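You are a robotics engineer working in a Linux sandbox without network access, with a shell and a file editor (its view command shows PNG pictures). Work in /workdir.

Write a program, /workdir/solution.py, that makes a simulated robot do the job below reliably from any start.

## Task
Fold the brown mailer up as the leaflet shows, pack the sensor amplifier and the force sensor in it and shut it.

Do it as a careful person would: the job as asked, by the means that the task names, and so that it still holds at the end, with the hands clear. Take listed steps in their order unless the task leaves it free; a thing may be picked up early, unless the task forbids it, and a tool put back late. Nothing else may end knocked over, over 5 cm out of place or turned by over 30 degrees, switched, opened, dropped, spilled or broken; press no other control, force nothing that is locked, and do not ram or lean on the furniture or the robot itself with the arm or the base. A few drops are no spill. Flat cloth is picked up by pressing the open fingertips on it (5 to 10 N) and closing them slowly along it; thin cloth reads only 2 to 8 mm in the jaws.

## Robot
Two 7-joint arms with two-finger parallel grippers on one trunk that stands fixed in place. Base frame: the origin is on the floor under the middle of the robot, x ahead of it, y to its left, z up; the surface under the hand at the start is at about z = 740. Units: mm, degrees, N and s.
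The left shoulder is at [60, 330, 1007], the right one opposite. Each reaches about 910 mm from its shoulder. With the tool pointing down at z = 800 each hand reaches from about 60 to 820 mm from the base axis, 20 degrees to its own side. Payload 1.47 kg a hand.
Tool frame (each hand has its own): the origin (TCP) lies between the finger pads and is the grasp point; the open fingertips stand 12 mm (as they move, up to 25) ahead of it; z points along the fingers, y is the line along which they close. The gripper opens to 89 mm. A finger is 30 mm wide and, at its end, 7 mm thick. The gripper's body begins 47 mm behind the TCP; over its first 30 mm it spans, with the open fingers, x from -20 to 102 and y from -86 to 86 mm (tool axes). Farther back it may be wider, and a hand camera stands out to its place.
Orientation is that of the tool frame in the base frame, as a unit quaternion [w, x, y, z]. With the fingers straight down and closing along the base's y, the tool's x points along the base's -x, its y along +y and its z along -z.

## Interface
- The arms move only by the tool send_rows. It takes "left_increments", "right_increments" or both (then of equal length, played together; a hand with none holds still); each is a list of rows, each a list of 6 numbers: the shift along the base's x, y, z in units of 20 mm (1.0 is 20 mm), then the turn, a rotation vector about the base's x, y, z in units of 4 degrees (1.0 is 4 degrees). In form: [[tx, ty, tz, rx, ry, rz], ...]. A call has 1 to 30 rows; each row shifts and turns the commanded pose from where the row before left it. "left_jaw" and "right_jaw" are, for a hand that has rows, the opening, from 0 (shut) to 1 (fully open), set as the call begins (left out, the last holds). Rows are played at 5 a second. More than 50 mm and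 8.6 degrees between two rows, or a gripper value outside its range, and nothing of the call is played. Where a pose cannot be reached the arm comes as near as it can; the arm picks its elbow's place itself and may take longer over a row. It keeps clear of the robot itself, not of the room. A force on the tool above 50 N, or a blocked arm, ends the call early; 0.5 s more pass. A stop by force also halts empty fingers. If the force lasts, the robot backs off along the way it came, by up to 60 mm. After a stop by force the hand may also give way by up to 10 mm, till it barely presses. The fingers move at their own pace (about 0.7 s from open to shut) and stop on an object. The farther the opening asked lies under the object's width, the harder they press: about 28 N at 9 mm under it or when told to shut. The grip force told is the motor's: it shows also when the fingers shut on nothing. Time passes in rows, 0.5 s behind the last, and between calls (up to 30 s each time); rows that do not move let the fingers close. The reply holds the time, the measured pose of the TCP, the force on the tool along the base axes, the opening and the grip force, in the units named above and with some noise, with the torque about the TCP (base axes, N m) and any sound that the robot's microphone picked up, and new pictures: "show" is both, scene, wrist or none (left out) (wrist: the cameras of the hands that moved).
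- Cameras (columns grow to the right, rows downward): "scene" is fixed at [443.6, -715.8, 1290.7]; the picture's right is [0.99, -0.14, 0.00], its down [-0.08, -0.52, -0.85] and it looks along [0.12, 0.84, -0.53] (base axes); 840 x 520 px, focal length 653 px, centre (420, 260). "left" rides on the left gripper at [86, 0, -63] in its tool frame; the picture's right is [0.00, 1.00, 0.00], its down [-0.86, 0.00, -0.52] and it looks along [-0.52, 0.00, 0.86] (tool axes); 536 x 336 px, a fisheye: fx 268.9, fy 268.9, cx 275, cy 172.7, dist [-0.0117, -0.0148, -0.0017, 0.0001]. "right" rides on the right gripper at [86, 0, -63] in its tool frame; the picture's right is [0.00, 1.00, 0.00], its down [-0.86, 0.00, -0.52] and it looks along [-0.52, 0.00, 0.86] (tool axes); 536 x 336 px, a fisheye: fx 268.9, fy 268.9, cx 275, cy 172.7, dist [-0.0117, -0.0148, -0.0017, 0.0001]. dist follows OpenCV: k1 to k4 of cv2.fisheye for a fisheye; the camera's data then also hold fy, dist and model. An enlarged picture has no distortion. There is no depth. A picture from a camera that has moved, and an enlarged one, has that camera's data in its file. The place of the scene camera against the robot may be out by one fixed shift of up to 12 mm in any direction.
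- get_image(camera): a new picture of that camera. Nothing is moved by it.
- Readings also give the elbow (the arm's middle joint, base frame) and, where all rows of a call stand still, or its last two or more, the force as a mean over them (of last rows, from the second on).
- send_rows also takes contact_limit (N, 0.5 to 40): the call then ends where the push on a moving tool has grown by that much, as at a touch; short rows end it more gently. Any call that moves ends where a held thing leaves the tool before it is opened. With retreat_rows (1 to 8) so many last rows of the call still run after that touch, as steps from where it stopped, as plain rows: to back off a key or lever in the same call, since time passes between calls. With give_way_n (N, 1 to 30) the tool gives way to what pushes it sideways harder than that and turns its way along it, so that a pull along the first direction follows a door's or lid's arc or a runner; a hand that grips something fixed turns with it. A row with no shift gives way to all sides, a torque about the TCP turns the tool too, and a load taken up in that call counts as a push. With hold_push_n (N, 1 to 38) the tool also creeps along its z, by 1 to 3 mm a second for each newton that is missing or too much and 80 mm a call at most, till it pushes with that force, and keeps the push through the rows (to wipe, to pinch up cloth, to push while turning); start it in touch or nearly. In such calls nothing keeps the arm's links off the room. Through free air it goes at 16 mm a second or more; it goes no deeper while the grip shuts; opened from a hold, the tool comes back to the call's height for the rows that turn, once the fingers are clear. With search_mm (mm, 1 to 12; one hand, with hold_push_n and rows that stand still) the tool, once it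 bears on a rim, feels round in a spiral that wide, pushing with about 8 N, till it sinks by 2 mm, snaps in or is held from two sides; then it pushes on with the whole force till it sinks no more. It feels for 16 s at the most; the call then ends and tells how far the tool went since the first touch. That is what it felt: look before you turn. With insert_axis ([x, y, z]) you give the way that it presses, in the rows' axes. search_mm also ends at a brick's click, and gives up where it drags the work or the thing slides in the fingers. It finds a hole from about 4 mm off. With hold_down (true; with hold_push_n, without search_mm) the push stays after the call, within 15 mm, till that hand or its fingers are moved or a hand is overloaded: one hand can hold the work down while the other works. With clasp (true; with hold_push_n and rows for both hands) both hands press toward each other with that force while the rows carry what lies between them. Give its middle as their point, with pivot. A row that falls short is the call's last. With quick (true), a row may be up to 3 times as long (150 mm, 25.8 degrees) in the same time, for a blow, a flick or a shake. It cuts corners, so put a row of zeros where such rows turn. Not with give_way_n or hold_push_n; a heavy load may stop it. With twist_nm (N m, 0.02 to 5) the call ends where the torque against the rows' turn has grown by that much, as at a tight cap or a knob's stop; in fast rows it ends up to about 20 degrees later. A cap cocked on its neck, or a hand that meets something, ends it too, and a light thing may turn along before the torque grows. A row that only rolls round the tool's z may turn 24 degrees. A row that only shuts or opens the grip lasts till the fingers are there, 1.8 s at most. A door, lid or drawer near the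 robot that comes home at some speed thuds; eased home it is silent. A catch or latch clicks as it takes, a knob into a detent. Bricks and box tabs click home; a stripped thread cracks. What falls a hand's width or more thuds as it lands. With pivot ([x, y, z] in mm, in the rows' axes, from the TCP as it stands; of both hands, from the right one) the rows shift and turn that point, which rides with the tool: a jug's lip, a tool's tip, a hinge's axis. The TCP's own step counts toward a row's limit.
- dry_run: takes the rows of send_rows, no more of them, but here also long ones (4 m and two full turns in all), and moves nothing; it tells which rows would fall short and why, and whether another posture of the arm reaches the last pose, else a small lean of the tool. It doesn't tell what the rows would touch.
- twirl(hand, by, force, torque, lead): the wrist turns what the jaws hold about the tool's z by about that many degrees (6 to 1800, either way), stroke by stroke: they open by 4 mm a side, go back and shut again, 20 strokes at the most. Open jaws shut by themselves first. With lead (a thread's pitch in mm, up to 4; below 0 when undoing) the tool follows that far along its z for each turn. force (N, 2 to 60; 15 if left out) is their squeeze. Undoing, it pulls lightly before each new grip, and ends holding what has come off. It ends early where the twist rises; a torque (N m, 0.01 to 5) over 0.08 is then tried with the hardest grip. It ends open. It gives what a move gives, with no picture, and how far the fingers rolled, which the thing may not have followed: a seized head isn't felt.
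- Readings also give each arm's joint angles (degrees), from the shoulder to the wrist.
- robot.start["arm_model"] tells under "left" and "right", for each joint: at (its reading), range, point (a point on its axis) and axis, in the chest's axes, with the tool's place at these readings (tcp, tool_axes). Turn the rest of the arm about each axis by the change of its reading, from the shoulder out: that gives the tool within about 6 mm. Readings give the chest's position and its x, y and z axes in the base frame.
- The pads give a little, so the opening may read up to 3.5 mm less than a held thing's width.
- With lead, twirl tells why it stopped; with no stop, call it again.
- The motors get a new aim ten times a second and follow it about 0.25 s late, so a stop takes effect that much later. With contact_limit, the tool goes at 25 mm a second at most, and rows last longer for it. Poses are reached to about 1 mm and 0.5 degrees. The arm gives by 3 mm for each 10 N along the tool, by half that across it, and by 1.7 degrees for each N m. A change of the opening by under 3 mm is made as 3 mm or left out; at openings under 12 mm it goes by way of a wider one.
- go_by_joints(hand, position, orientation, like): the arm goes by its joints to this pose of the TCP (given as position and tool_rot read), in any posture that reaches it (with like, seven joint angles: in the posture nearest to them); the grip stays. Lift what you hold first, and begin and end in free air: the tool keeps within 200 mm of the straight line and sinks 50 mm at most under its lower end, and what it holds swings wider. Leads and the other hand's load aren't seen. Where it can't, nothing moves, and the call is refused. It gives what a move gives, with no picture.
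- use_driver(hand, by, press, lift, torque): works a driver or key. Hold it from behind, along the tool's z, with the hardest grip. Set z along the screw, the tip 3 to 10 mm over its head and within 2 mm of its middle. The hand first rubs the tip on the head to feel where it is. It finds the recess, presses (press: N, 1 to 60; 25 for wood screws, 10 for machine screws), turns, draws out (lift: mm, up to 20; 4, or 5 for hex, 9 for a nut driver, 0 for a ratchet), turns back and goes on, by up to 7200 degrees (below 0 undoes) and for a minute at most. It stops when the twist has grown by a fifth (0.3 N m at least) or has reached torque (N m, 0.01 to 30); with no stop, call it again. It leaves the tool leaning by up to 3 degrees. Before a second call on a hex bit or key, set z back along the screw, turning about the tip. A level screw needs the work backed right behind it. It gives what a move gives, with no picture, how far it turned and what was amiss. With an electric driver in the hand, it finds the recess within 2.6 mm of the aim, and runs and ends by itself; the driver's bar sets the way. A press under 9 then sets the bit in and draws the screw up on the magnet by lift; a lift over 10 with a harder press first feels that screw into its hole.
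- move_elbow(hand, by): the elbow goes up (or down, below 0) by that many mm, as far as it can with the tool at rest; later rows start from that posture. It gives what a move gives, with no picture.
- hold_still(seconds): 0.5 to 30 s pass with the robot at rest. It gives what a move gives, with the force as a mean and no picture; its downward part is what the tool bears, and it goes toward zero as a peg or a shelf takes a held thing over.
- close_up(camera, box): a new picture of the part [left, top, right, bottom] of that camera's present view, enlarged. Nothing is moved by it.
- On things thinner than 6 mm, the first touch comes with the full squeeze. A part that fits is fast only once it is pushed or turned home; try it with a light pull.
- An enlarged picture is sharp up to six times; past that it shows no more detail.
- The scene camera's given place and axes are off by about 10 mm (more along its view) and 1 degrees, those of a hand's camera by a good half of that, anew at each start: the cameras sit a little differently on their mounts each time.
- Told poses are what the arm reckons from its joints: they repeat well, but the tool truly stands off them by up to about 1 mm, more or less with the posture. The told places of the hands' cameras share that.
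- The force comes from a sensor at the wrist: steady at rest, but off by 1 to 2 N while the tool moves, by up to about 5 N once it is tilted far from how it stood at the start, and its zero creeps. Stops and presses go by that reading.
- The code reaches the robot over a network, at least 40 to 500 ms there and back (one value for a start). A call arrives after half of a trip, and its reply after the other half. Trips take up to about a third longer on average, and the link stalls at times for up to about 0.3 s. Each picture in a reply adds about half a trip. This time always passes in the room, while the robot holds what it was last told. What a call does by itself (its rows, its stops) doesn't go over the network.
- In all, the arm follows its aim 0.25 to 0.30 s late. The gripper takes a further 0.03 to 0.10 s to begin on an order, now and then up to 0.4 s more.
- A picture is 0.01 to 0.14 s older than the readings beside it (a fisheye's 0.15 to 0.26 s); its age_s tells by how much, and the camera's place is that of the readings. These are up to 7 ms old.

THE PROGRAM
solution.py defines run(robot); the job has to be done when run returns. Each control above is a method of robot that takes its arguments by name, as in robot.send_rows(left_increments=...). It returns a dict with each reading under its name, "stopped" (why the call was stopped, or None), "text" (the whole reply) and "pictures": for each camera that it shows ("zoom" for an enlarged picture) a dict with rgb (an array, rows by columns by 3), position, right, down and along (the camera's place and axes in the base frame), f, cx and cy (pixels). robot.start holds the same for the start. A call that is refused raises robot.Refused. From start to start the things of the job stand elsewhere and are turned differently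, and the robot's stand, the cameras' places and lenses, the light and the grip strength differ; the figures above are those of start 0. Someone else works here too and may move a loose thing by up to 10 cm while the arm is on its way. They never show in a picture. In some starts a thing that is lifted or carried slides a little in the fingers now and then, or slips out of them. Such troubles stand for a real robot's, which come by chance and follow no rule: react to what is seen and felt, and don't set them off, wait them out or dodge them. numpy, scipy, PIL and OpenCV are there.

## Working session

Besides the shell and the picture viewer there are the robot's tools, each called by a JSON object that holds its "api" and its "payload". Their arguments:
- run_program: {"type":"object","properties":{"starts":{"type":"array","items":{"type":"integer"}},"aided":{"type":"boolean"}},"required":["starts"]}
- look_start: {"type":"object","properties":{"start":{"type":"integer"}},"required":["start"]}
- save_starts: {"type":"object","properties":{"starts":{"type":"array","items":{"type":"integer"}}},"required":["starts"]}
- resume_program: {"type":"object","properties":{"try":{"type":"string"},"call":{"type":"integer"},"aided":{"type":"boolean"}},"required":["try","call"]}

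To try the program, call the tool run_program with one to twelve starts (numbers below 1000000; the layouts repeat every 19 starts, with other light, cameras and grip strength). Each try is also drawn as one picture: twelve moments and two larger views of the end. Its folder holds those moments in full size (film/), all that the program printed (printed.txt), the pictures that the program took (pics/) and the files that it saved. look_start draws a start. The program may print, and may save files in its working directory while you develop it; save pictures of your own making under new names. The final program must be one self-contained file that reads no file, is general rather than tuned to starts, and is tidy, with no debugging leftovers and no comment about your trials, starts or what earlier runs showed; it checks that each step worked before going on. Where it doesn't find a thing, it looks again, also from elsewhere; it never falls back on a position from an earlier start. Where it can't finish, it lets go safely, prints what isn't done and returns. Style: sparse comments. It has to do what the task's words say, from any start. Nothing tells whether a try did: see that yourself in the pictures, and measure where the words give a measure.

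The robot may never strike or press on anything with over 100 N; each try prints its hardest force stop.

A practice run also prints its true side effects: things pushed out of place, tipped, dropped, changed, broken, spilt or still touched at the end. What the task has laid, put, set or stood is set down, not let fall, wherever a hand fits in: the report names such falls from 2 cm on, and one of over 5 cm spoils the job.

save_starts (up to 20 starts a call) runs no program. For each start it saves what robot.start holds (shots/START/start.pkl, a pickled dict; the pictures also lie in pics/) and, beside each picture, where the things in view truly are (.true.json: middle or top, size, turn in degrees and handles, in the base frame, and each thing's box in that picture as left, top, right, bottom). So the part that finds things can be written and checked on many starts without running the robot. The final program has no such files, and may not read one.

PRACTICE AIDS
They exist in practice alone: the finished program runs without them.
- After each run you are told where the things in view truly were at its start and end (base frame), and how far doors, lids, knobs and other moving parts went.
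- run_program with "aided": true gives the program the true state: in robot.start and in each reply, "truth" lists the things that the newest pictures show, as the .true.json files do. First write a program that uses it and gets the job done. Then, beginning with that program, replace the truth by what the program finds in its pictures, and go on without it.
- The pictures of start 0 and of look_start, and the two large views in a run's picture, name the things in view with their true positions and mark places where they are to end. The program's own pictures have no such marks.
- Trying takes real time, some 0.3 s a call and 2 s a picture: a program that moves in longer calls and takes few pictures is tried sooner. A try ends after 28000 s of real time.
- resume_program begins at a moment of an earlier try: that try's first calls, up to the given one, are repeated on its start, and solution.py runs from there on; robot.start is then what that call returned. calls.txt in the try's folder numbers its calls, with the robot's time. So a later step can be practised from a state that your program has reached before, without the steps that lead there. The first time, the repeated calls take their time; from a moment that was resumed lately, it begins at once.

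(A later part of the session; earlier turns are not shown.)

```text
truly, parts that move: brown mailer left front ear turns from 90 (shut) to 0 (open) degrees: -0 at the start, -5.3 to 144.6 on the way, 89.4 at the end; brown mailer front wall turns from 90 (shut) to 0 (open) degrees: -0 at the start, -33.4 to 142.4 on the way, 89.2 at the end; brown mailer left outer wall turns from 90 (shut) to 0 (open) degrees: -0 at the start, -3.1 to 90.4 on the way, 89.6 at the end; brown mailer left wall top turns from 90 (shut) to 0 (open) degrees: -0 at the start, -0 to 103.8 on the way, 93.9 at the end; brown mailer left inner wall turns from 90 (shut) to 0 (open) degrees: -0 at the start, -0 to 106.9 on the way, 85.3 at the end; brown mailer right inner wall turns from 90 (shut) to 0 (open) degrees: -0 at the start, -0 to 108.7 on the way, 93.2 at the end; brown mailer right wall top turns from 90 (shut) to 0 (open) degrees: -0 at the start, -0 to 87.4 on the way, 86 at the end; brown mailer right outer wall turns from 90 (shut) to 0 (open) degrees: -0 at the start, -3.2 to 90.4 on the way, 89.5 at the end
The mailer is folded, packed and shut.

start 34: the program ran to its end; ended at 744 s after 411 calls; force stops 0; side effects: none; picture: runs/056_start34/film.png
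truly, at the start (base frame, mm): brown mailer middle [475.0, 71.0, 741.0], turned -112.0 degrees; sensor amplifier middle [699.0, 256.0, 748.0], turned -108.0 degrees; brown mailer inside top [479.0, 70.0, 742.0], turned -112.0 degrees; force sensor middle [594.0, -208.0, 749.0], turned -155.0 degrees; brown mailer right inner wall middle [412.0, -89.0, 741.0], turned to -0.0 degrees (shut 90.0, open 0.0); brown mailer right wall top middle [423.0, -60.0, 741.0], turned to -0.0 degrees (shut 90.0, open 0.0); brown mailer right outer wall middle [435.0, -31.0, 741.0], turned to -0.0 degrees (shut 90.0, open 0.0); brown mailer right back ear middle [507.0, -47.0, 741.0], turned to 0.0 degrees (shut 90.0, open 0.0); brown mailer right lid wing middle [579.0, -71.0, 741.0], turned to 0.0 degrees (shut 90.0, open 0.0); brown mailer right front ear middle [371.0, 7.0, 741.0], turned to -0.0 degrees (shut 90.0, open 0.0); brown mailer back wall middle [545.0, 43.0, 741.0], turned to -0.0 degrees (shut 90.0, open 0.0); brown mailer left front ear middle [443.0, 189.0, 741.0], turned to -0.0 degrees (shut 90.0, open 0.0); brown mailer lid middle [613.0, 16.0, 741.0], turned to -0.0 degrees (shut 90.0, open 0.0); brown mailer front wall middle [406.0, 98.0, 741.0], turned to 0.0 degrees (shut 90.0, open 0.0); brown mailer left wall top middle [527.0, 202.0, 741.0], turned to -0.0 degrees (shut 90.0, open 0.0); brown mailer left outer wall middle [515.0, 173.0, 741.0], turned to -0.0 degrees (shut 90.0, open 0.0)
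truly, at the end (base frame, mm): brown mailer right wall top middle [461.0, -133.0, 799.0], turned to 87.5 degrees (shut 90.0, open 0.0); brown mailer right outer wall middle [461.0, -135.0, 770.0], turned to 89.5 degrees (shut 90.0, open 0.0); brown mailer right lid wing middle [461.0, -127.0, 775.0], turned to 89.0 degrees (shut 90.0, open 0.0); brown mailer right inner wall middle [461.0, -130.0, 771.0], turned to 91.7 degrees (shut 90.0, open 0.0); brown mailer left wall top middle [464.0, 25.0, 799.0], turned to 93.7 degrees (shut 90.0, open 0.0); brown mailer left lid wing middle [464.0, 19.0, 775.0], turned to 89.0 degrees (shut 90.0, open 0.0); brown mailer left outer wall middle [464.0, 27.0, 770.0], turned to 89.5 degrees (shut 90.0, open 0.0); brown mailer left inner wall middle [464.0, 22.0, 770.0], turned to 85.6 degrees (shut 90.0, open 0.0); brown mailer lid middle [462.0, -54.0, 797.0], turned to 91.5 degrees (shut 90.0, open 0.0); brown mailer front wall middle [416.0, -53.0, 769.0], turned to 89.2 degrees (shut 90.0, open 0.0); brown mailer back wall middle [508.0, -55.0, 770.0], turned to 91.2 degrees (shut 90.0, open 0.0); red bridge middle [528.0, 380.0, 745.0], turned -75.0 degrees; end cap middle [623.0, 350.0, 747.0], turned -90.0 degrees; drive cover middle [598.0, -579.0, 749.0], turned -115.0 degrees; end cap middle [623.0, 405.0, 747.0], turned -90.0 degrees; mailer leaflet middle [884.0, 62.0, 873.0], turned -87.0 degrees
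truly, parts that move: brown mailer right inner wall turns from 90 (shut) to 0 (open) degrees: -0 at the start, -0 to 106.4 on the way, 91.7 at the end; brown mailer right wall top turns from 90 (shut) to 0 (open) degrees: -0 at the start, -0 to 87.8 on the way, 87.5 at the end; brown mailer right outer wall turns from 90 (shut) to 0 (open) degrees: -0 at the start, -3.5 to 90.4 on the way, 89.5 at the end; brown mailer right back ear turns from 90 (shut) to 0 (open) degrees: 0 at the start, 0 to 144.2 on the way, 89.4 at the end; brown mailer right lid wing turns from 90 (shut) to 0 (open) degrees: 0 at the start, -0.4 to 150.2 on the way, 89 at the end; brown mailer right front ear turns from 90 (shut) to 0 (open) degrees: -0 at the start, -4.9 to 141.8 on the way, 89.4 at the end; brown mailer back wall turns from 90 (shut) to 0 (open) degrees: -0 at the start, -0 to 91.3 on the way, 91.2 at the end; brown mailer left front ear turns from 90 (shut) to 0 (open) degrees: -0 at the start, -5 to 142.5 on the way, 89.4 at the end
The mailer is folded, packed and shut.

start 35: the program ran to its end; ended at 751 s after 457 calls; force stops 0; side effects: none; picture: runs/056_start35/film.png
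truly, at the start (base frame, mm): brown mailer middle [488.0, -111.0, 741.0], turned -111.0 degrees; sensor amplifier middle [635.0, 189.0, 748.0], turned -123.0 degrees; brown mailer inside top [492.0, -112.0, 742.0], turned -111.0 degrees; force sensor middle [664.0, -219.0, 751.0], turned -12.0 degrees; brown mailer right inner wall middle [426.0, -271.0, 741.0], turned to -0.0 degrees (shut 90.0, open 0.0); brown mailer right wall top middle [437.0, -242.0, 741.0], turned to -0.0 degrees (shut 90.0, open 0.0); brown mailer right back ear middle [521.0, -229.0, 741.0], turned to 0.0 degrees (shut 90.0, open 0.0); brown mailer right outer wall middle [448.0, -213.0, 741.0], turned to 0.0 degrees (shut 90.0, open 0.0); brown mailer right lid wing middle [593.0, -253.0, 741.0], turned to 0.0 degrees (shut 90.0, open 0.0); brown mailer right front ear middle [384.0, -176.0, 741.0], turned to 0.0 degrees (shut 90.0, open 0.0); brown mailer back wall middle [558.0, -138.0, 741.0], turned to -0.0 degrees (shut 90.0, open 0.0); brown mailer left inner wall middle [551.0, 49.0, 741.0], turned to -0.0 degrees (shut 90.0, open 0.0); brown mailer left wall top middle [540.0, 21.0, 741.0], turned to -0.0 degrees (shut 90.0, open 0.0); brown mailer lid middle [627.0, -165.0, 741.0], turned to -0.0 degrees (shut 90.0, open 0.0); brown mailer left front ear middle [456.0, 7.0, 741.0], turned to -0.0 degrees (shut 90.0, open 0.0); brown mailer left outer wall middle [528.0, -8.0, 741.0], turned to -0.0 degrees (shut 90.0, open 0.0)
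truly, at the end (base frame, mm): brown mailer right wall top middle [463.0, -133.0, 799.0], turned to 85.5 degrees (shut 90.0, open 0.0); brown mailer right outer wall middle [463.0, -135.0, 770.0], turned to 89.5 degrees (shut 90.0, open 0.0); brown mailer right inner wall middle [463.0, -130.0, 771.0], turned to 93.8 degrees (shut 90.0, open 0.0); brown mailer right lid wing middle [464.0, -126.0, 775.0], turned to 90.2 degrees (shut 90.0, open 0.0); brown mailer left wall top middle [461.0, 25.0, 799.0], turned to 94.5 degrees (shut 90.0, open 0.0); brown mailer left lid wing middle [462.0, 19.0, 775.0], turned to 89.2 degrees (shut 90.0, open 0.0); brown mailer left outer wall middle [461.0, 27.0, 770.0], turned to 89.6 degrees (shut 90.0, open 0.0); brown mailer left inner wall middle [461.0, 22.0, 770.0], turned to 84.8 degrees (shut 90.0, open 0.0); brown mailer lid middle [462.0, -54.0, 797.0], turned to 91.5 degrees (shut 90.0, open 0.0); brown mailer front wall middle [416.0, -55.0, 769.0], turned to 89.2 degrees (shut 90.0, open 0.0); brown mailer back wall middle [508.0, -53.0, 770.0], turned to 91.2 degrees (shut 90.0, open 0.0); red bridge middle [528.0, 380.0, 745.0], turned -75.0 degrees; end cap middle [623.0, 350.0, 747.0], turned -90.0 degrees; drive cover middle [598.0, -579.0, 749.0], turned -115.0 degrees; mailer leaflet middle [861.0, -85.0, 873.0], turned -90.0 degrees
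truly, parts that move: brown mailer right inner wall turns from 90 (shut) to 0 (open) degrees: -0 at the start, -0 to 108.4 on the way, 93.8 at the end; brown mailer right wall top turns from 90 (shut) to 0 (open) degrees: -0 at the start, -0 to 88.3 on the way, 85.5 at the end; brown mailer right back ear turns from 90 (shut) to 0 (open) degrees: 0 at the start, 0 to 143 on the way, 89.4 at the end; brown mailer right outer wall turns from 90 (shut) to 0 (open) degrees: 0 at the start, -3.2 to 90.4 on the way, 89.5 at the end; brown mailer right lid wing turns from 90 (shut) to 0 (open) degrees: 0 at the start, -0.4 to 155.1 on the way, 90.2 at the end; brown mailer right front ear turns from 90 (shut) to 0 (open) degrees: 0 at the start, -5.1 to 144.4 on the way, 89.4 at the end; brown mailer back wall turns from 90 (shut) to 0 (open) degrees: -0 at the start, -0 to 91.3 on the way, 91.2 at the end; brown mailer left inner wall turns from 90 (shut) to 0 (open) degrees: -0 at the start, -0 to 107.9 on the way, 84.8 at the end
The mailer is folded, packed and shut.

start 36: the program ran to its end; ended at 563 s after 340 calls; force stops 0; side effects: none; picture: runs/056_start36/film.png
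truly, at the start (base frame, mm): brown mailer middle [517.0, 63.0, 741.0], turned -96.0 degrees; sensor amplifier middle [739.0, 337.0, 748.0], turned -39.0 degrees; brown mailer inside top [521.0, 63.0, 742.0], turned -96.0 degrees; force sensor middle [666.0, -116.0, 749.0], turned 62.0 degrees; brown mailer right inner wall middle [500.0, -108.0, 741.0], turned to -0.0 degrees (shut 90.0, open 0.0); brown mailer right wall top middle [503.0, -78.0, 741.0], turned to -0.0 degrees (shut 90.0, open 0.0); brown mailer right front ear middle [435.0, -28.0, 741.0], turned to -0.0 degrees (shut 90.0, open 0.0); brown mailer right outer wall middle [506.0, -46.0, 741.0], turned to -0.0 degrees (shut 90.0, open 0.0); brown mailer right back ear middle [580.0, -42.0, 741.0], turned to 0.0 degrees (shut 90.0, open 0.0); brown mailer front wall middle [443.0, 70.0, 741.0], turned to 0.0 degrees (shut 90.0, open 0.0); brown mailer right lid wing middle [657.0, -45.0, 741.0], turned to 0.0 degrees (shut 90.0, open 0.0); brown mailer back wall middle [592.0, 56.0, 741.0], turned to -0.0 degrees (shut 90.0, open 0.0); brown mailer lid middle [665.0, 48.0, 741.0], turned to -0.0 degrees (shut 90.0, open 0.0); brown mailer left front ear middle [454.0, 168.0, 741.0], turned to -0.0 degrees (shut 90.0, open 0.0)
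truly, at the end (base frame, mm): brown mailer middle [472.0, -80.0, 741.0], turned -89.0 degrees; sensor amplifier middle [469.0, 340.0, 748.0], turned -180.0 degrees; brown mailer inside top [476.0, -80.0, 742.0], turned -89.0 degrees; force sensor middle [685.0, -169.0, 749.0], turned 43.0 degrees; brown mailer right lid wing middle [537.0, -173.0, 843.0], turned to 1.2 degrees (shut 90.0, open 0.0); brown mailer right wall top middle [474.0, -159.0, 799.0], turned to 80.6 degrees (shut 90.0, open 0.0); brown mailer right outer wall middle [474.0, -161.0, 770.0], turned to 89.5 degrees (shut 90.0, open 0.0); brown mailer right inner wall middle [474.0, -156.0, 772.0], turned to 98.6 degrees (shut 90.0, open 0.0); brown mailer right back ear middle [505.0, -158.0, 771.0], turned to 89.5 degrees (shut 90.0, open 0.0); brown mailer tuck flap middle [548.0, -79.0, 912.0], turned to 0.4 degrees (shut 90.0, open 0.0); brown mailer lid middle [536.0, -79.0, 842.0], turned to -0.3 degrees (shut 90.0, open 0.0); brown mailer front wall middle [424.0, -81.0, 770.0], turned to 86.1 degrees (shut 90.0, open 0.0); brown mailer back wall middle [523.0, -79.0, 770.0], turned to 80.4 degrees (shut 90.0, open 0.0); brown mailer left lid wing middle [534.0, 15.0, 843.0], turned to -0.0 degrees (shut 90.0, open 0.0); brown mailer left inner wall middle [470.0, 92.0, 742.0], turned to 0.1 degrees (shut 90.0, open 0.0); brown mailer left back ear middle [502.0, 1.0, 771.0], turned to 82.2 degrees (shut 90.0, open 0.0)
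truly, parts that move: brown mailer right inner wall turns from 90 (shut) to 0 (open) degrees: -0 at the start, -0 to 113.2 on the way, 98.6 at the end; brown mailer right wall top turns from 90 (shut) to 0 (open) degrees: -0 at the start, -0 to 85.6 on the way, 80.6 at the end; brown mailer right front ear turns from 90 (shut) to 0 (open) degrees: -0 at the start, -4.5 to 144.4 on the way, 89.3 at the end; brown mailer right outer wall turns from 90 (shut) to 0 (open) degrees: -0 at the start, -3.1 to 90.4 on the way, 89.5 at the end; brown mailer right back ear turns from 90 (shut) to 0 (open) degrees: 0 at the start, 0 to 143.7 on the way, 89.5 at the end; brown mailer front wall turns from 90 (shut) to 0 (open) degrees: 0 at the start, -33.5 to 141.8 on the way, 86.1 at the end; brown mailer right lid wing turns from 90 (shut) to 0 (open) degrees: 0 at the start, 0 to 1.5 on the way, 1.2 at the end; brown mailer back wall turns from 90 (shut) to 0 (open) degrees: -0 at the start, -0 to 88.7 on the way, 80.4 at the end
Stopped because the right wall's tab would not click in. Not done: rolling the side walls over; packing the amplifier and the force sensor; folding the lid's wings and tuck; shutting the lid.

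start 37: the program ran to its end; ended at 786 s after 463 calls; force stops 0; side effects: none; picture: runs/056_start37/film.png
truly, at the start (base frame, mm): brown mailer middle [481.0, -159.0, 741.0], turned -55.0 degrees; sensor amplifier middle [522.0, 115.0, 748.0], turned 167.0 degrees; brown mailer inside top [485.0, -157.0, 742.0], turned -55.0 degrees; force sensor middle [650.0, -327.0, 749.0], turned 60.0 degrees; brown mailer left inner wall middle [384.0, -18.0, 741.0], turned to -0.0 degrees (shut 90.0, open 0.0); brown mailer right front ear middle [477.0, -282.0, 741.0], turned to -0.0 degrees (shut 90.0, open 0.0); brown mailer front wall middle [420.0, -202.0, 741.0], turned to 0.0 degrees (shut 90.0, open 0.0); brown mailer left wall top middle [401.0, -43.0, 741.0], turned to -0.0 degrees (shut 90.0, open 0.0); brown mailer left outer wall middle [419.0, -69.0, 741.0], turned to -0.0 degrees (shut 90.0, open 0.0); brown mailer left back ear middle [486.0, -37.0, 741.0], turned to 0.0 degrees (shut 90.0, open 0.0); brown mailer right outer wall middle [544.0, -250.0, 741.0], turned to -0.0 degrees (shut 90.0, open 0.0); brown mailer right wall top middle [562.0, -276.0, 741.0], turned to -0.0 degrees (shut 90.0, open 0.0); brown mailer left lid wing middle [551.0, 3.0, 741.0], turned to 0.0 degrees (shut 90.0, open 0.0); brown mailer right inner wall middle [579.0, -301.0, 741.0], turned to -0.0 degrees (shut 90.0, open 0.0); brown mailer left front ear middle [365.0, -120.0, 741.0], turned to -0.0 degrees (shut 90.0, open 0.0); red bridge middle [478.0, 280.0, 745.0], turned -75.0 degrees
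truly, at the end (base frame, mm): brown mailer right wall top middle [471.0, -191.0, 799.0], turned to 85.6 degrees (shut 90.0, open 0.0); brown mailer right outer wall middle [471.0, -193.0, 770.0], turned to 89.5 degrees (shut 90.0, open 0.0); brown mailer right lid wing middle [471.0, -185.0, 775.0], turned to 89.0 degrees (shut 90.0, open 0.0); brown mailer right inner wall middle [471.0, -188.0, 771.0], turned to 93.6 degrees (shut 90.0, open 0.0); brown mailer left wall top middle [469.0, -33.0, 799.0], turned to 94.7 degrees (shut 90.0, open 0.0); brown mailer left lid wing middle [470.0, -39.0, 775.0], turned to 89.0 degrees (shut 90.0, open 0.0); brown mailer left outer wall middle [469.0, -31.0, 770.0], turned to 89.6 degrees (shut 90.0, open 0.0); brown mailer left inner wall middle [470.0, -36.0, 770.0], turned to 84.5 degrees (shut 90.0, open 0.0); brown mailer lid middle [470.0, -112.0, 797.0], turned to 91.5 degrees (shut 90.0, open 0.0); brown mailer front wall middle [424.0, -112.0, 769.0], turned to 89.2 degrees (shut 90.0, open 0.0); brown mailer back wall middle [515.0, -112.0, 770.0], turned to 91.2 degrees (shut 90.0, open 0.0); end cap middle [573.0, 250.0, 747.0], turned -90.0 degrees; red bridge middle [479.0, 277.0, 745.0], turned -70.0 degrees; drive cover middle [548.0, -679.0, 749.0], turned -115.0 degrees; mailer leaflet middle [847.0, -135.0, 873.0], turned -85.0 degrees; holder base middle [528.0, 450.0, 806.0], turned -90.0 degrees
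truly, parts that move: brown mailer left inner wall turns from 90 (shut) to 0 (open) degrees: -0 at the start, -0 to 108.2 on the way, 84.5 at the end; brown mailer right front ear turns from 90 (shut) to 0 (open) degrees: -0 at the start, -4.1 to 142.1 on the way, 89.4 at the end; brown mailer front wall turns from 90 (shut) to 0 (open) degrees: 0 at the start, -34.4 to 141.4 on the way, 89.2 at the end; brown mailer left wall top turns from 90 (shut) to 0 (open) degrees: -0 at the start, -0 to 103.5 on the way, 94.7 at the end; brown mailer left outer wall turns from 90 (shut) to 0 (open) degrees: -0 at the start, -2.9 to 90.4 on the way, 89.6 at the end; brown mailer left back ear turns from 90 (shut) to 0 (open) degrees: 0 at the start, -1.2 to 144.7 on the way, 89.4 at the end; brown mailer right outer wall turns from 90 (shut) to 0 (open) degrees: -0 at the start, -2.7 to 90.3 on the way, 89.5 at the end; brown mailer right wall top turns from 90 (shut) to 0 (open) degrees: -0 at the start, -0 to 87.7 on the way, 85.6 at the end
The mailer is folded, packed and shut.

start 38: the program ran to its end; ended at 768 s after 451 calls; force stops 0; side effects: none; picture: runs/056_start38/film.png
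truly, at the start (base frame, mm): brown mailer middle [522.0, -78.0, 741.0], turned -71.0 degrees; sensor amplifier middle [643.0, 229.0, 748.0], turned -108.0 degrees; brown mailer inside top [526.0, -76.0, 742.0], turned -71.0 degrees; force sensor middle [613.0, -271.0, 750.0], turned 84.0 degrees; lobed disc middle [543.0, -744.0, 745.0], turned -70.0 degrees; drive cover middle [598.0, -629.0, 749.0], turned -115.0 degrees; brass cam middle [532.0, -827.0, 751.0], turned -117.0 degrees; holder base middle [578.0, 500.0, 806.0], turned -90.0 degrees; output flange middle [633.0, -750.0, 767.0], turned -90.0 degrees; red bridge middle [528.0, 330.0, 745.0], turned -75.0 degrees
truly, at the end (base frame, mm): brown mailer right wall top middle [466.0, -159.0, 799.0], turned to 87.5 degrees (shut 90.0, open 0.0); brown mailer right outer wall middle [466.0, -162.0, 770.0], turned to 89.5 degrees (shut 90.0, open 0.0); brown mailer right lid wing middle [467.0, -154.0, 775.0], turned to 89.0 degrees (shut 90.0, open 0.0); brown mailer right inner wall middle [466.0, -157.0, 771.0], turned to 91.8 degrees (shut 90.0, open 0.0); brown mailer left wall top middle [466.0, -2.0, 799.0], turned to 93.8 degrees (shut 90.0, open 0.0); brown mailer left lid wing middle [466.0, -8.0, 775.0], turned to 89.0 degrees (shut 90.0, open 0.0); brown mailer left outer wall middle [466.0, 0.0, 770.0], turned to 89.6 degrees (shut 90.0, open 0.0); brown mailer left inner wall middle [466.0, -5.0, 770.0], turned to 85.5 degrees (shut 90.0, open 0.0); brown mailer lid middle [466.0, -81.0, 797.0], turned to 91.5 degrees (shut 90.0, open 0.0); brown mailer front wall middle [420.0, -81.0, 769.0], turned to 89.2 degrees (shut 90.0, open 0.0); brown mailer back wall middle [511.0, -81.0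, 770.0], turned to 91.2 degrees (shut 90.0, open 0.0); red bridge middle [528.0, 330.0, 745.0], turned -75.0 degrees; end cap middle [623.0, 300.0, 747.0], turned -90.0 degrees; end cap middle [623.0, 355.0, 747.0], turned -90.0 degrees; drive cover middle [598.0, -629.0, 749.0], turned -115.0 degrees; mailer leaflet middle [856.0, 5.0, 873.0], turned -74.0 degrees
truly, parts that move: brown mailer left inner wall turns from 90 (shut) to 0 (open) degrees: -0 at the start, -0 to 108.4 on the way, 85.5 at the end; brown mailer left wall top turns from 90 (shut) to 0 (open) degrees: -0 at the start, -0 to 103.5 on the way, 93.8 at the end; brown mailer left outer wall turns from 90 (shut) to 0 (open) degrees: -0 at the start, -3.1 to 90.4 on the way, 89.6 at the end; brown mailer left back ear turns from 90 (shut) to 0 (open) degrees: 0 at the start, -0.9 to 143.2 on the way, 89.4 at the end; brown mailer left front ear turns from 90 (shut) to 0 (open) degrees: -0 at the start, -5.2 to 147 on the way, 89.4 at the end; brown mailer right front ear turns from 90 (shut) to 0 (open) degrees: -0 at the start, -5.1 to 142.5 on the way, 89.4 at the end; brown mailer right wall top turns from 90 (shut) to 0 (open) degrees: -0 at the start, -0 to 88.1 on the way, 87.5 at the end; brown mailer right inner wall turns from 90 (shut) to 0 (open) degrees: -0 at the start, -0 to 107.7 on the way, 91.8 at the end
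The mailer is folded, packed and shut.

start 42: the program ran to its end; ended at 740 s after 418 calls; force stops 0; side effects: none; picture: runs/056_start42/film.png
truly, at the start (base frame, mm): brown mailer middle [490.0, -86.0, 741.0], turned -130.0 degrees; sensor amplifier middle [556.0, 241.0, 748.0], turned 156.0 degrees; brown mailer inside top [493.0, -88.0, 742.0], turned -130.0 degrees; force sensor middle [544.0, -281.0, 751.0], turned 60.0 degrees; brown mailer right lid wing middle [545.0, -253.0, 741.0], turned to -0.0 degrees (shut 90.0, open 0.0); brown mailer right back ear middle [483.0, -208.0, 741.0], turned to 0.0 degrees (shut 90.0, open 0.0); brown mailer right inner wall middle [380.0, -218.0, 741.0], turned to -0.0 degrees (shut 90.0, open 0.0); brown mailer right wall top middle [400.0, -195.0, 741.0], turned to -0.0 degrees (shut 90.0, open 0.0); brown mailer right outer wall middle [420.0, -170.0, 741.0], turned to -0.0 degrees (shut 90.0, open 0.0); brown mailer lid middle [604.0, -181.0, 741.0], turned to -0.0 degrees (shut 90.0, open 0.0); brown mailer back wall middle [548.0, -134.0, 741.0], turned to 0.0 degrees (shut 90.0, open 0.0); brown mailer tuck flap middle [659.0, -226.0, 741.0], turned to 0.0 degrees (shut 90.0, open 0.0); brown mailer right front ear middle [371.0, -115.0, 741.0], turned to 0.0 degrees (shut 90.0, open 0.0); brown mailer left front ear middle [496.0, 37.0, 741.0], turned to -0.0 degrees (shut 90.0, open 0.0); brown mailer front wall middle [432.0, -38.0, 741.0], turned to 0.0 degrees (shut 90.0, open 0.0); brown mailer left lid wing middle [665.0, -109.0, 741.0], turned to 0.0 degrees (shut 90.0, open 0.0)
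truly, at the end (base frame, mm): brown mailer middle [468.0, -52.0, 741.0], turned -90.0 degrees; sensor amplifier middle [441.0, 319.0, 748.0], turned -180.0 degrees; brown mailer inside top [472.0, -52.0, 742.0], turned -90.0 degrees; force sensor middle [635.0, -245.0, 749.0], turned 75.0 degrees; brown mailer right inner wall middle [467.0, -224.0, 741.0], turned to -0.0 degrees (shut 90.0, open 0.0); brown mailer right wall top middle [467.0, -193.0, 741.0], turned to -0.0 degrees (shut 90.0, open 0.0); brown mailer right outer wall middle [467.0, -162.0, 741.0], turned to 0.0 degrees (shut 90.0, open 0.0); brown mailer right front ear middle [394.0, -150.0, 741.0], turned to 0.0 degrees (shut 90.0, open 0.0); red bridge middle [528.0, 380.0, 745.0], turned -75.0 degrees; brown mailer right back ear middle [541.0, -151.0, 741.0], turned to 0.1 degrees (shut 90.0, open 0.0); brown mailer left inner wall middle [469.0, 120.0, 741.0], turned to 0.0 degrees (shut 90.0, open 0.0); brown mailer left wall top middle [469.0, 89.0, 741.0], turned to -0.0 degrees (shut 90.0, open 0.0); end cap middle [623.0, 350.0, 747.0], turned -90.0 degrees; brown mailer right lid wing middle [617.0, -147.0, 741.0], turned to 0.2 degrees (shut 90.0, open 0.0); brown mailer left outer wall middle [469.0, 58.0, 741.0], turned to 0.0 degrees (shut 90.0, open 0.0); end cap middle [623.0, 405.0, 747.0], turned -90.0 degrees
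truly, parts that move: brown mailer right lid wing turns from 90 (shut) to 0 (open) degrees: -0 at the start, -0.1 to 0.3 on the way, 0.2 at the end; brown mailer right back ear turns from 90 (shut) to 0 (open) degrees: 0 at the start, 0 to 0.1 on the way, 0.1 at the end; brown mailer right inner wall turns from 90 (shut) to 0 (open) degrees: -0 at the start, -0 to -0 on the way, -0 at the end; brown mailer right wall top turns from 90 (shut) to 0 (open) degrees: -0 at the start, -0 to -0 on the way, -0 at the end; brown mailer right outer wall turns from 90 (shut) to 0 (open) degrees: -0 at the start, -0 to 0.2 on the way, 0 at the end; brown mailer lid turns from 90 (shut) to 0 (open) degrees: -0 at the start, -0.1 to 0.1 on the way, -0.1 at the end; brown mailer back wall turns from 90 (shut) to 0 (open) degrees: 0 at the start, -0.2 to 0.2 on the way, 0.1 at the end; brown mailer tuck flap turns from 90 (shut) to 0 (open) degrees: 0 at the start, 0 to 0.2 on the way, 0.1 at the end
Stopped because the front wall would not come up. Not done: raising the front and back wall; folding the ears in; rolling the side walls over; packing the amplifier and the force sensor; folding the lid's wings and tuck; shutting the lid.

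start 44: the program ran to its end; ended at 681 s after 392 calls; force stops 0; side effects: none; picture: runs/056_start44/film.png
truly, at the start (base frame, mm): brown mailer middle [475.0, -67.0, 741.0], turned -110.0 degrees; sensor amplifier middle [566.0, 207.0, 748.0], turned 20.0 degrees; brown mailer inside top [479.0, -68.0, 742.0], turned -110.0 degrees; force sensor middle [739.0, -210.0, 749.0], turned -99.0 degrees; brown mailer right back ear middle [511.0, -184.0, 741.0], turned to 0.0 degrees (shut 90.0, open 0.0); brown mailer right inner wall middle [418.0, -229.0, 741.0], turned to -0.0 degrees (shut 90.0, open 0.0); brown mailer right wall top middle [428.0, -200.0, 741.0], turned to -0.0 degrees (shut 90.0, open 0.0); brown mailer right outer wall middle [438.0, -170.0, 741.0], turned to -0.0 degrees (shut 90.0, open 0.0); brown mailer right lid wing middle [584.0, -205.0, 741.0], turned to 0.0 degrees (shut 90.0, open 0.0); brown mailer right front ear middle [373.0, -135.0, 741.0], turned to -0.0 degrees (shut 90.0, open 0.0); brown mailer back wall middle [546.0, -92.0, 741.0], turned to -0.0 degrees (shut 90.0, open 0.0); brown mailer lid middle [615.0, -116.0, 741.0], turned to -0.0 degrees (shut 90.0, open 0.0); brown mailer left front ear middle [439.0, 50.0, 741.0], turned to -0.0 degrees (shut 90.0, open 0.0); brown mailer left inner wall middle [533.0, 95.0, 741.0], turned to -0.0 degrees (shut 90.0, open 0.0); brown mailer tuck flap middle [682.0, -140.0, 741.0], turned to -0.0 degrees (shut 90.0, open 0.0); brown mailer front wall middle [405.0, -42.0, 741.0], turned to 0.0 degrees (shut 90.0, open 0.0)
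truly, at the end (base frame, mm): brown mailer right wall top middle [464.0, -129.0, 799.0], turned to 86.4 degrees (shut 90.0, open 0.0); brown mailer right outer wall middle [464.0, -131.0, 770.0], turned to 89.5 degrees (shut 90.0, open 0.0); brown mailer right lid wing middle [465.0, -123.0, 775.0], turned to 89.0 degrees (shut 90.0, open 0.0); brown mailer right inner wall middle [464.0, -126.0, 771.0], turned to 92.9 degrees (shut 90.0, open 0.0); brown mailer left wall top middle [469.0, 29.0, 799.0], turned to 94.1 degrees (shut 90.0, open 0.0); brown mailer left lid wing middle [470.0, 23.0, 775.0], turned to 89.0 degrees (shut 90.0, open 0.0); brown mailer left outer wall middle [469.0, 31.0, 770.0], turned to 89.6 degrees (shut 90.0, open 0.0); brown mailer left inner wall middle [469.0, 26.0, 770.0], turned to 85.1 degrees (shut 90.0, open 0.0); brown mailer lid middle [466.0, -50.0, 797.0], turned to 91.5 degrees (shut 90.0, open 0.0); brown mailer front wall middle [420.0, -49.0, 769.0], turned to 89.2 degrees (shut 90.0, open 0.0); brown mailer back wall middle [512.0, -52.0, 770.0], turned to 91.2 degrees (shut 90.0, open 0.0); red bridge middle [528.0, 380.0, 745.0], turned -75.0 degrees; end cap middle [623.0, 350.0, 747.0], turned -90.0 degrees; drive cover middle [598.0, -579.0, 749.0], turned -115.0 degrees; mailer leaflet middle [905.0, 41.0, 873.0], turned -92.0 degrees
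truly, parts that move: brown mailer right back ear turns from 90 (shut) to 0 (open) degrees: 0 at the start, 0 to 143.7 on the way, 89.4 at the end; brown mailer right inner wall turns from 90 (shut) to 0 (open) degrees: -0 at the start, -0 to 108.9 on the way, 92.9 at the end; brown mailer right wall top turns from 90 (shut) to 0 (open) degrees: -0 at the start, -0 to 88 on the way, 86.4 at the end; brown mailer right outer wall turns from 90 (shut) to 0 (open) degrees: -0 at the start, -3.1 to 90.5 on the way, 89.5 at the end; brown mailer right lid wing turns from 90 (shut) to 0 (open) degrees: 0 at the start, -0.3 to 149.6 on the way, 89 at the end; brown mailer right front ear turns from 90 (shut) to 0 (open) degrees: -0 at the start, -5.1 to 141.2 on the way, 89.4 at the end; brown mailer back wall turns from 90 (shut) to 0 (open) degrees: -0 at the start, -0 to 91.3 on the way, 91.2 at the end; brown mailer lid turns from 90 (shut) to 0 (open) degrees: -0 at the start, -1.3 to 91.5 on the way, 91.5 at the end
The mailer is folded, packed and shut.
```

```bash
cd /workdir
sed -n '/== 3/,$p' runs/056_start36/dev.txt | cut -c1-130; echo; sed -n '/== 1/,$p' runs/056_start42/dev.txt | cut -c1-130 | head -24
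```

```text
== 3 roll_sides #218 t383 gap 84 slack 156
#224 [470.3 -53.4  -0.3] err [ 0.2  0.5 -0.1] q1.06 back 84/83 lid -1/0
     Rfe 82 Rwing 2
#227 [470.2 -53.3  -0.3] err [ 0.1  0.6 -0.1] q1.07 back 84/83 lid -1/0
  #245 row 6 (right hand): the force on the tool changed by as much as was asked; the commanded pose now l
   slid R [ 3.3 -77.3 24.9] F[ 0. -1.1 0.6] w6.5
   eased R [ 3.6 -77.1 24.9] F[-0.8 -1.8 2.7] w6.5
   seat R [ -3. -64.4 54.4] F[-2.4 2.1 12.6] w0.0
   seat R [ -2.8 -62.1 53.6] F[-5.1 2.6 20.6] w0.0
   seat R [ -2.5 -60.4 53.2] F[-5.2 3.9 24.4] w0.0
   seat R [ -2.1 -59.2 52.5] F[-5.9 3.9 30.6] w0.0
   seat R [ -2.2 -57.7 51.9] F[-5.8 5.4 34.3] w0.0
    other folds [('right outer', 88, 43), ('right top', 90, 89), ('right inner', 90, 90), ('lid', -7, -7)] [59.5 57.2 72.9]
#263 [471.7 -57.3   0.3] err [-1.3 -0.3  0.3] q0.73 right outer 43/42 right top 89/42 right inner 90/63 lid -7
   slid R [ 4.4 -77. 9.2] F[ 0.6 -6.9 33.4] w6.5
   eased R [ 0.6 -79.3 9.4] F[ 2.2 -1.5 4.1] w6.5
   seat R [ -3. -64.1 54.4] F[-1.5 2.9 13.1] w0.0
   seat R [ -2.9 -62.2 53.3] F[-2.3 4.2 18.9] w0.0
   seat R [ -3. -58.9 52.3] F[-3. 6.1 24.5] w0.0
   seat R [ -2.8 -57.5 51.5] F[-4.2 6.9 30.6] w0.0
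   seat R [ -3. -55.6 50.6] F[-6.2 7.2 36.4] w0.0
    other folds [('right outer', 90, 52), ('right top', 90, 88), ('right inner', 90, 90), ('lid', -6, -6)] [42.7 60.8 73.7]
#300 [471.4 -80.    1. ] err [-1.3  0.  -0. ] q0.74 right outer 52/52 right top 88/39 right inner 90/66 lid -6
   slid R [ 4.3 -77.5 8.5] F[ 1. -8.3 32.3] w6.5
   eased R [ 0.1 -79. 8.4] F[ 3.4 -2.4 2.1] w6.5
   seat R [ -3. -67.1 50.7] F[-3.4 -2.2 13.8] w0.0
   seat R [ -2.8 -66.8 50.4] F[-4.6 -3.3 18.3] w0.0
   seat R [ -2.6 -66.7 50.1] F[-7.1 -5.5 27.8] w0.0
   seat R [ -2.4 -66.4 49.9] F[-6.3 -5.5 31.6] w0.0
   seat R [ -2.2 -65.8 49.8] F[-7.4 -7. 37. ] w0.0
#336 [472.1 -80.6   1.1] err [-0.2 -0.6  0.1] q0.94 right outer 89/90 right top 90/81 right inner 90/99 lid -5
     Rbe 90 Rfe 89
Stopped because the right wall's tab would not click in. Not done: rolling the side walls over; packing the amplifier and the forc

== 1 raise_walls #177 t322 gap 91 slack 98
#184 [470.1 -53.7  -0.4] err [-1.   1.4  0.4] q0.83 
   up L [ 27.3 -26.4 9.1] F[-2.6 1.9 28.3] w0.0 R [-78.6 -40.7 23.9] F[ 0.1 0.1 -0.2] w40.3
   up L [ 27.4 -26.5 9.1] F[-2.4 1.6 28.1] w0.0 R [-76.8 -40.4 23.9] F[ 0.2 0.1 -0.3] w40.3
   up L [ 27.6 -26.6 9.1] F[-2.4 1.9 28.6] w0.0 R [-74. -40.2 24. ] F[-0. 0.1 -0.4] w40.3
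   up L [ 27.7 -26.7 9.1] F[-2.1 1.4 27.9] w0.0 R [-76.7 -39.7 24. ] F[ 0.2 0.1 -0.3] w40.3
   up L [ 27.8 -26.8 9.1] F[-1.8 1. 28. ] w0.0 R [-75.9 -39.8 23.9] F[-0.2 0.2 -0.3] w40.3
   up L [ 27.7 -26.7 9.2] F[-1.3 1.3 28. ] w0.0 R [-78.6 -40.1 23.3] F[-0. 0.1 -0.1] w40.3
   up L [ 27.8 -26.8 9.2] F[-1.3 1.1 27.6] w0.0 R [-74.5 -40.5 24.6] F[-0.2 0.2 -0.2] w40.3
   up L [ 27.8 -26.9 9.2] F[-1.2 1.2 27.8] w0.0 R [-76.7 -39.4 23.6] F[ 0. -0.1 -0.1] w40.3
    sensor [439.2 318.2   0. ] [-1.8 -0.8  0. ]
    force  [ 633.5 -243.5    0. ] [-1.5  1.5  0. ]
#254 [468.9 -53.   -0.3] err [-0.1 -0.   0. ] q0.99 
#264 [469.5 -53.4  -0.4] err [-1.4  1.2  0.5] q0.84 
   up L [ 27. -26. 9.4] F[-2.8 2.2 27.3] w0.0 R [-76.4 -40. 24.4] F[ 0.2 -0.2 -0.3] w39.7
   up L [ 27.2 -26.1 9.4] F[-2.1 2.2 27.1] w0.0 R [-76.8 -40.1 23.4] F[ 0.1 -0.2 -0.1] w39.7
   up L [ 27.3 -26.2 9.4] F[-1.8 1.7 27. ] w0.0 R [-75.7 -40.1 24.2] F[ 0. -0.2 -0.2] w39.7
   up L [ 27.4 -26.3 9.4] F[-1.8 1.8 26.7] w0.0 R [-76.4 -40. 23.7] F[-0.1 -0.1 0. ] w39.7
   up L [ 27.4 -26.4 9.3] F[-1. 1.9 26.8] w0.0 R [-77.6 -40.5 23.9] F[ 0. -0.2 -0.2] w39.7
   up L [ 27.5 -26.4 9.3] F[-1. 1.4 26.6] w0.0 R [-79.8 -39.8 23.4] F[-0.1 -0.2 0. ] w39.7
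   up L [ 27.6 -26.5 9.3] F[-1.5 2.4 28.6] w0.0 R [-76.1 -39.9 24.5] F[ 0. 0. -0.1] w39.7
   up L [ 27.7 -26.6 9.3] F[-1.4 2.2 28.2] w0.0 R [-76.1 -40.3 23.7] F[ 0.2 -0.2 -0.1] w39.7
    sensor [439.2 318.2   0. ] [-1.8 -0.8  0. ]
    force  [ 635.  -243.5    0. ] [0.  1.5 0. ]
```

```bash
cd /workdir && for d in runs/056* runs/055* runs/049*; do echo -n "${d#runs/} : "; sed -n '/== 1/,/== 2/p' $d/dev.txt | grep " up " | sed 's/.*R \[ *\([-0-9.]*\) *\([-0-9.]*\) *\([-0-9.]*\) *\] F\[ *\([-0-9.]*\) .*/\4/' | tr '\n' ' ' | cut -c1-60; done; for d in runs/056*; do echo -n "${d#runs/056_start} "; sed -n '/== 3/,/== 4/p' $d/dev.txt | grep -o "slid [RL]\|seat\|click" | tr '\n' ' '; sed -n '/== 6/,$p' $d/dev.txt | grep -o "lid [0-9/]*\|tuck [0-9]*" | tr '\n' ' '; echo; done
```

```text
056_start30 : -4.3 -0.9 
056_start31 : -4.4 -1.4 
056_start33 : -5.3 -1.3 
056_start34 : -0.1 -4.7 -1.1 
056_start35 : -4.4 -1.1 
056_start36 : -4.3 -1.7 
056_start37 : -5.1 -1.2 
056_start38 : -0. -0. -3. -1.4 
056_start42 : 0.1 0.2 -0. 0.2 -0.2 -0. -0.2 0. 0.2 0.1 0. -0.1 0. -0.1 0. 
056_start44 : -0.1 -4.6 -1.2 
055_start20 : -4.9 -1.1 
055_start28 : -5. -1. 
055_start3 : -4.1 -1.2 
055_start30 : -5.4 -0.9 
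055_start31 : -0.2 -4.7 -1.4 
055_start32 : -4.7 -1.2 
055_start33 : -0.3 -0.1 -5. -1.2 
055_start34 : -5.4 -1.5 
055_start35 : -4.3 -0.8 
055_start36 : -3.9 -1.7 
055_start37 : -4.9 -1.2 
049_start0 : 0.3 -5.4 -1.2 
049_start1 : -4.7 -1. 
049_start10 : -5.4 -1. 
049_start2 : -5.4 -1.6 
049_start3 : -4.5 -1.1 
049_start4 : -4.3 -0.5 
049_start5 : -5.8 -1.1 
049_start6 : -5.3 -1.5 
049_start7 : -4.5 -1.2 
049_start8 : -4.6 -1.4 
30 slid R click seat click slid L lid 37/36 tuck 120 lid 92 lid 91 
31 slid R seat seat seat seat click seat click slid L lid 38/36 tuck 121 lid 91/92 lid 91/91 
33 slid R seat click seat click slid L lid 36/36 tuck 122 lid 91 lid 91 
34 slid R click click slid L lid 37/36 tuck 123 lid 92 lid 91 
35 slid R seat seat seat click seat click slid L lid 38/37 tuck 122 lid 92 lid 96 
36 slid R seat seat seat seat seat slid R seat seat seat seat seat slid R seat seat seat seat seat click 
37 slid R seat click seat click slid L lid 36/35 tuck 121 lid 91 lid 91 
38 slid R seat seat click seat click slid L lid 34/34 tuck 124 lid 90 lid 90 
42 
44 slid R seat seat seat click seat click slid L lid 35/34 tuck 122 lid 91 lid 91 
```

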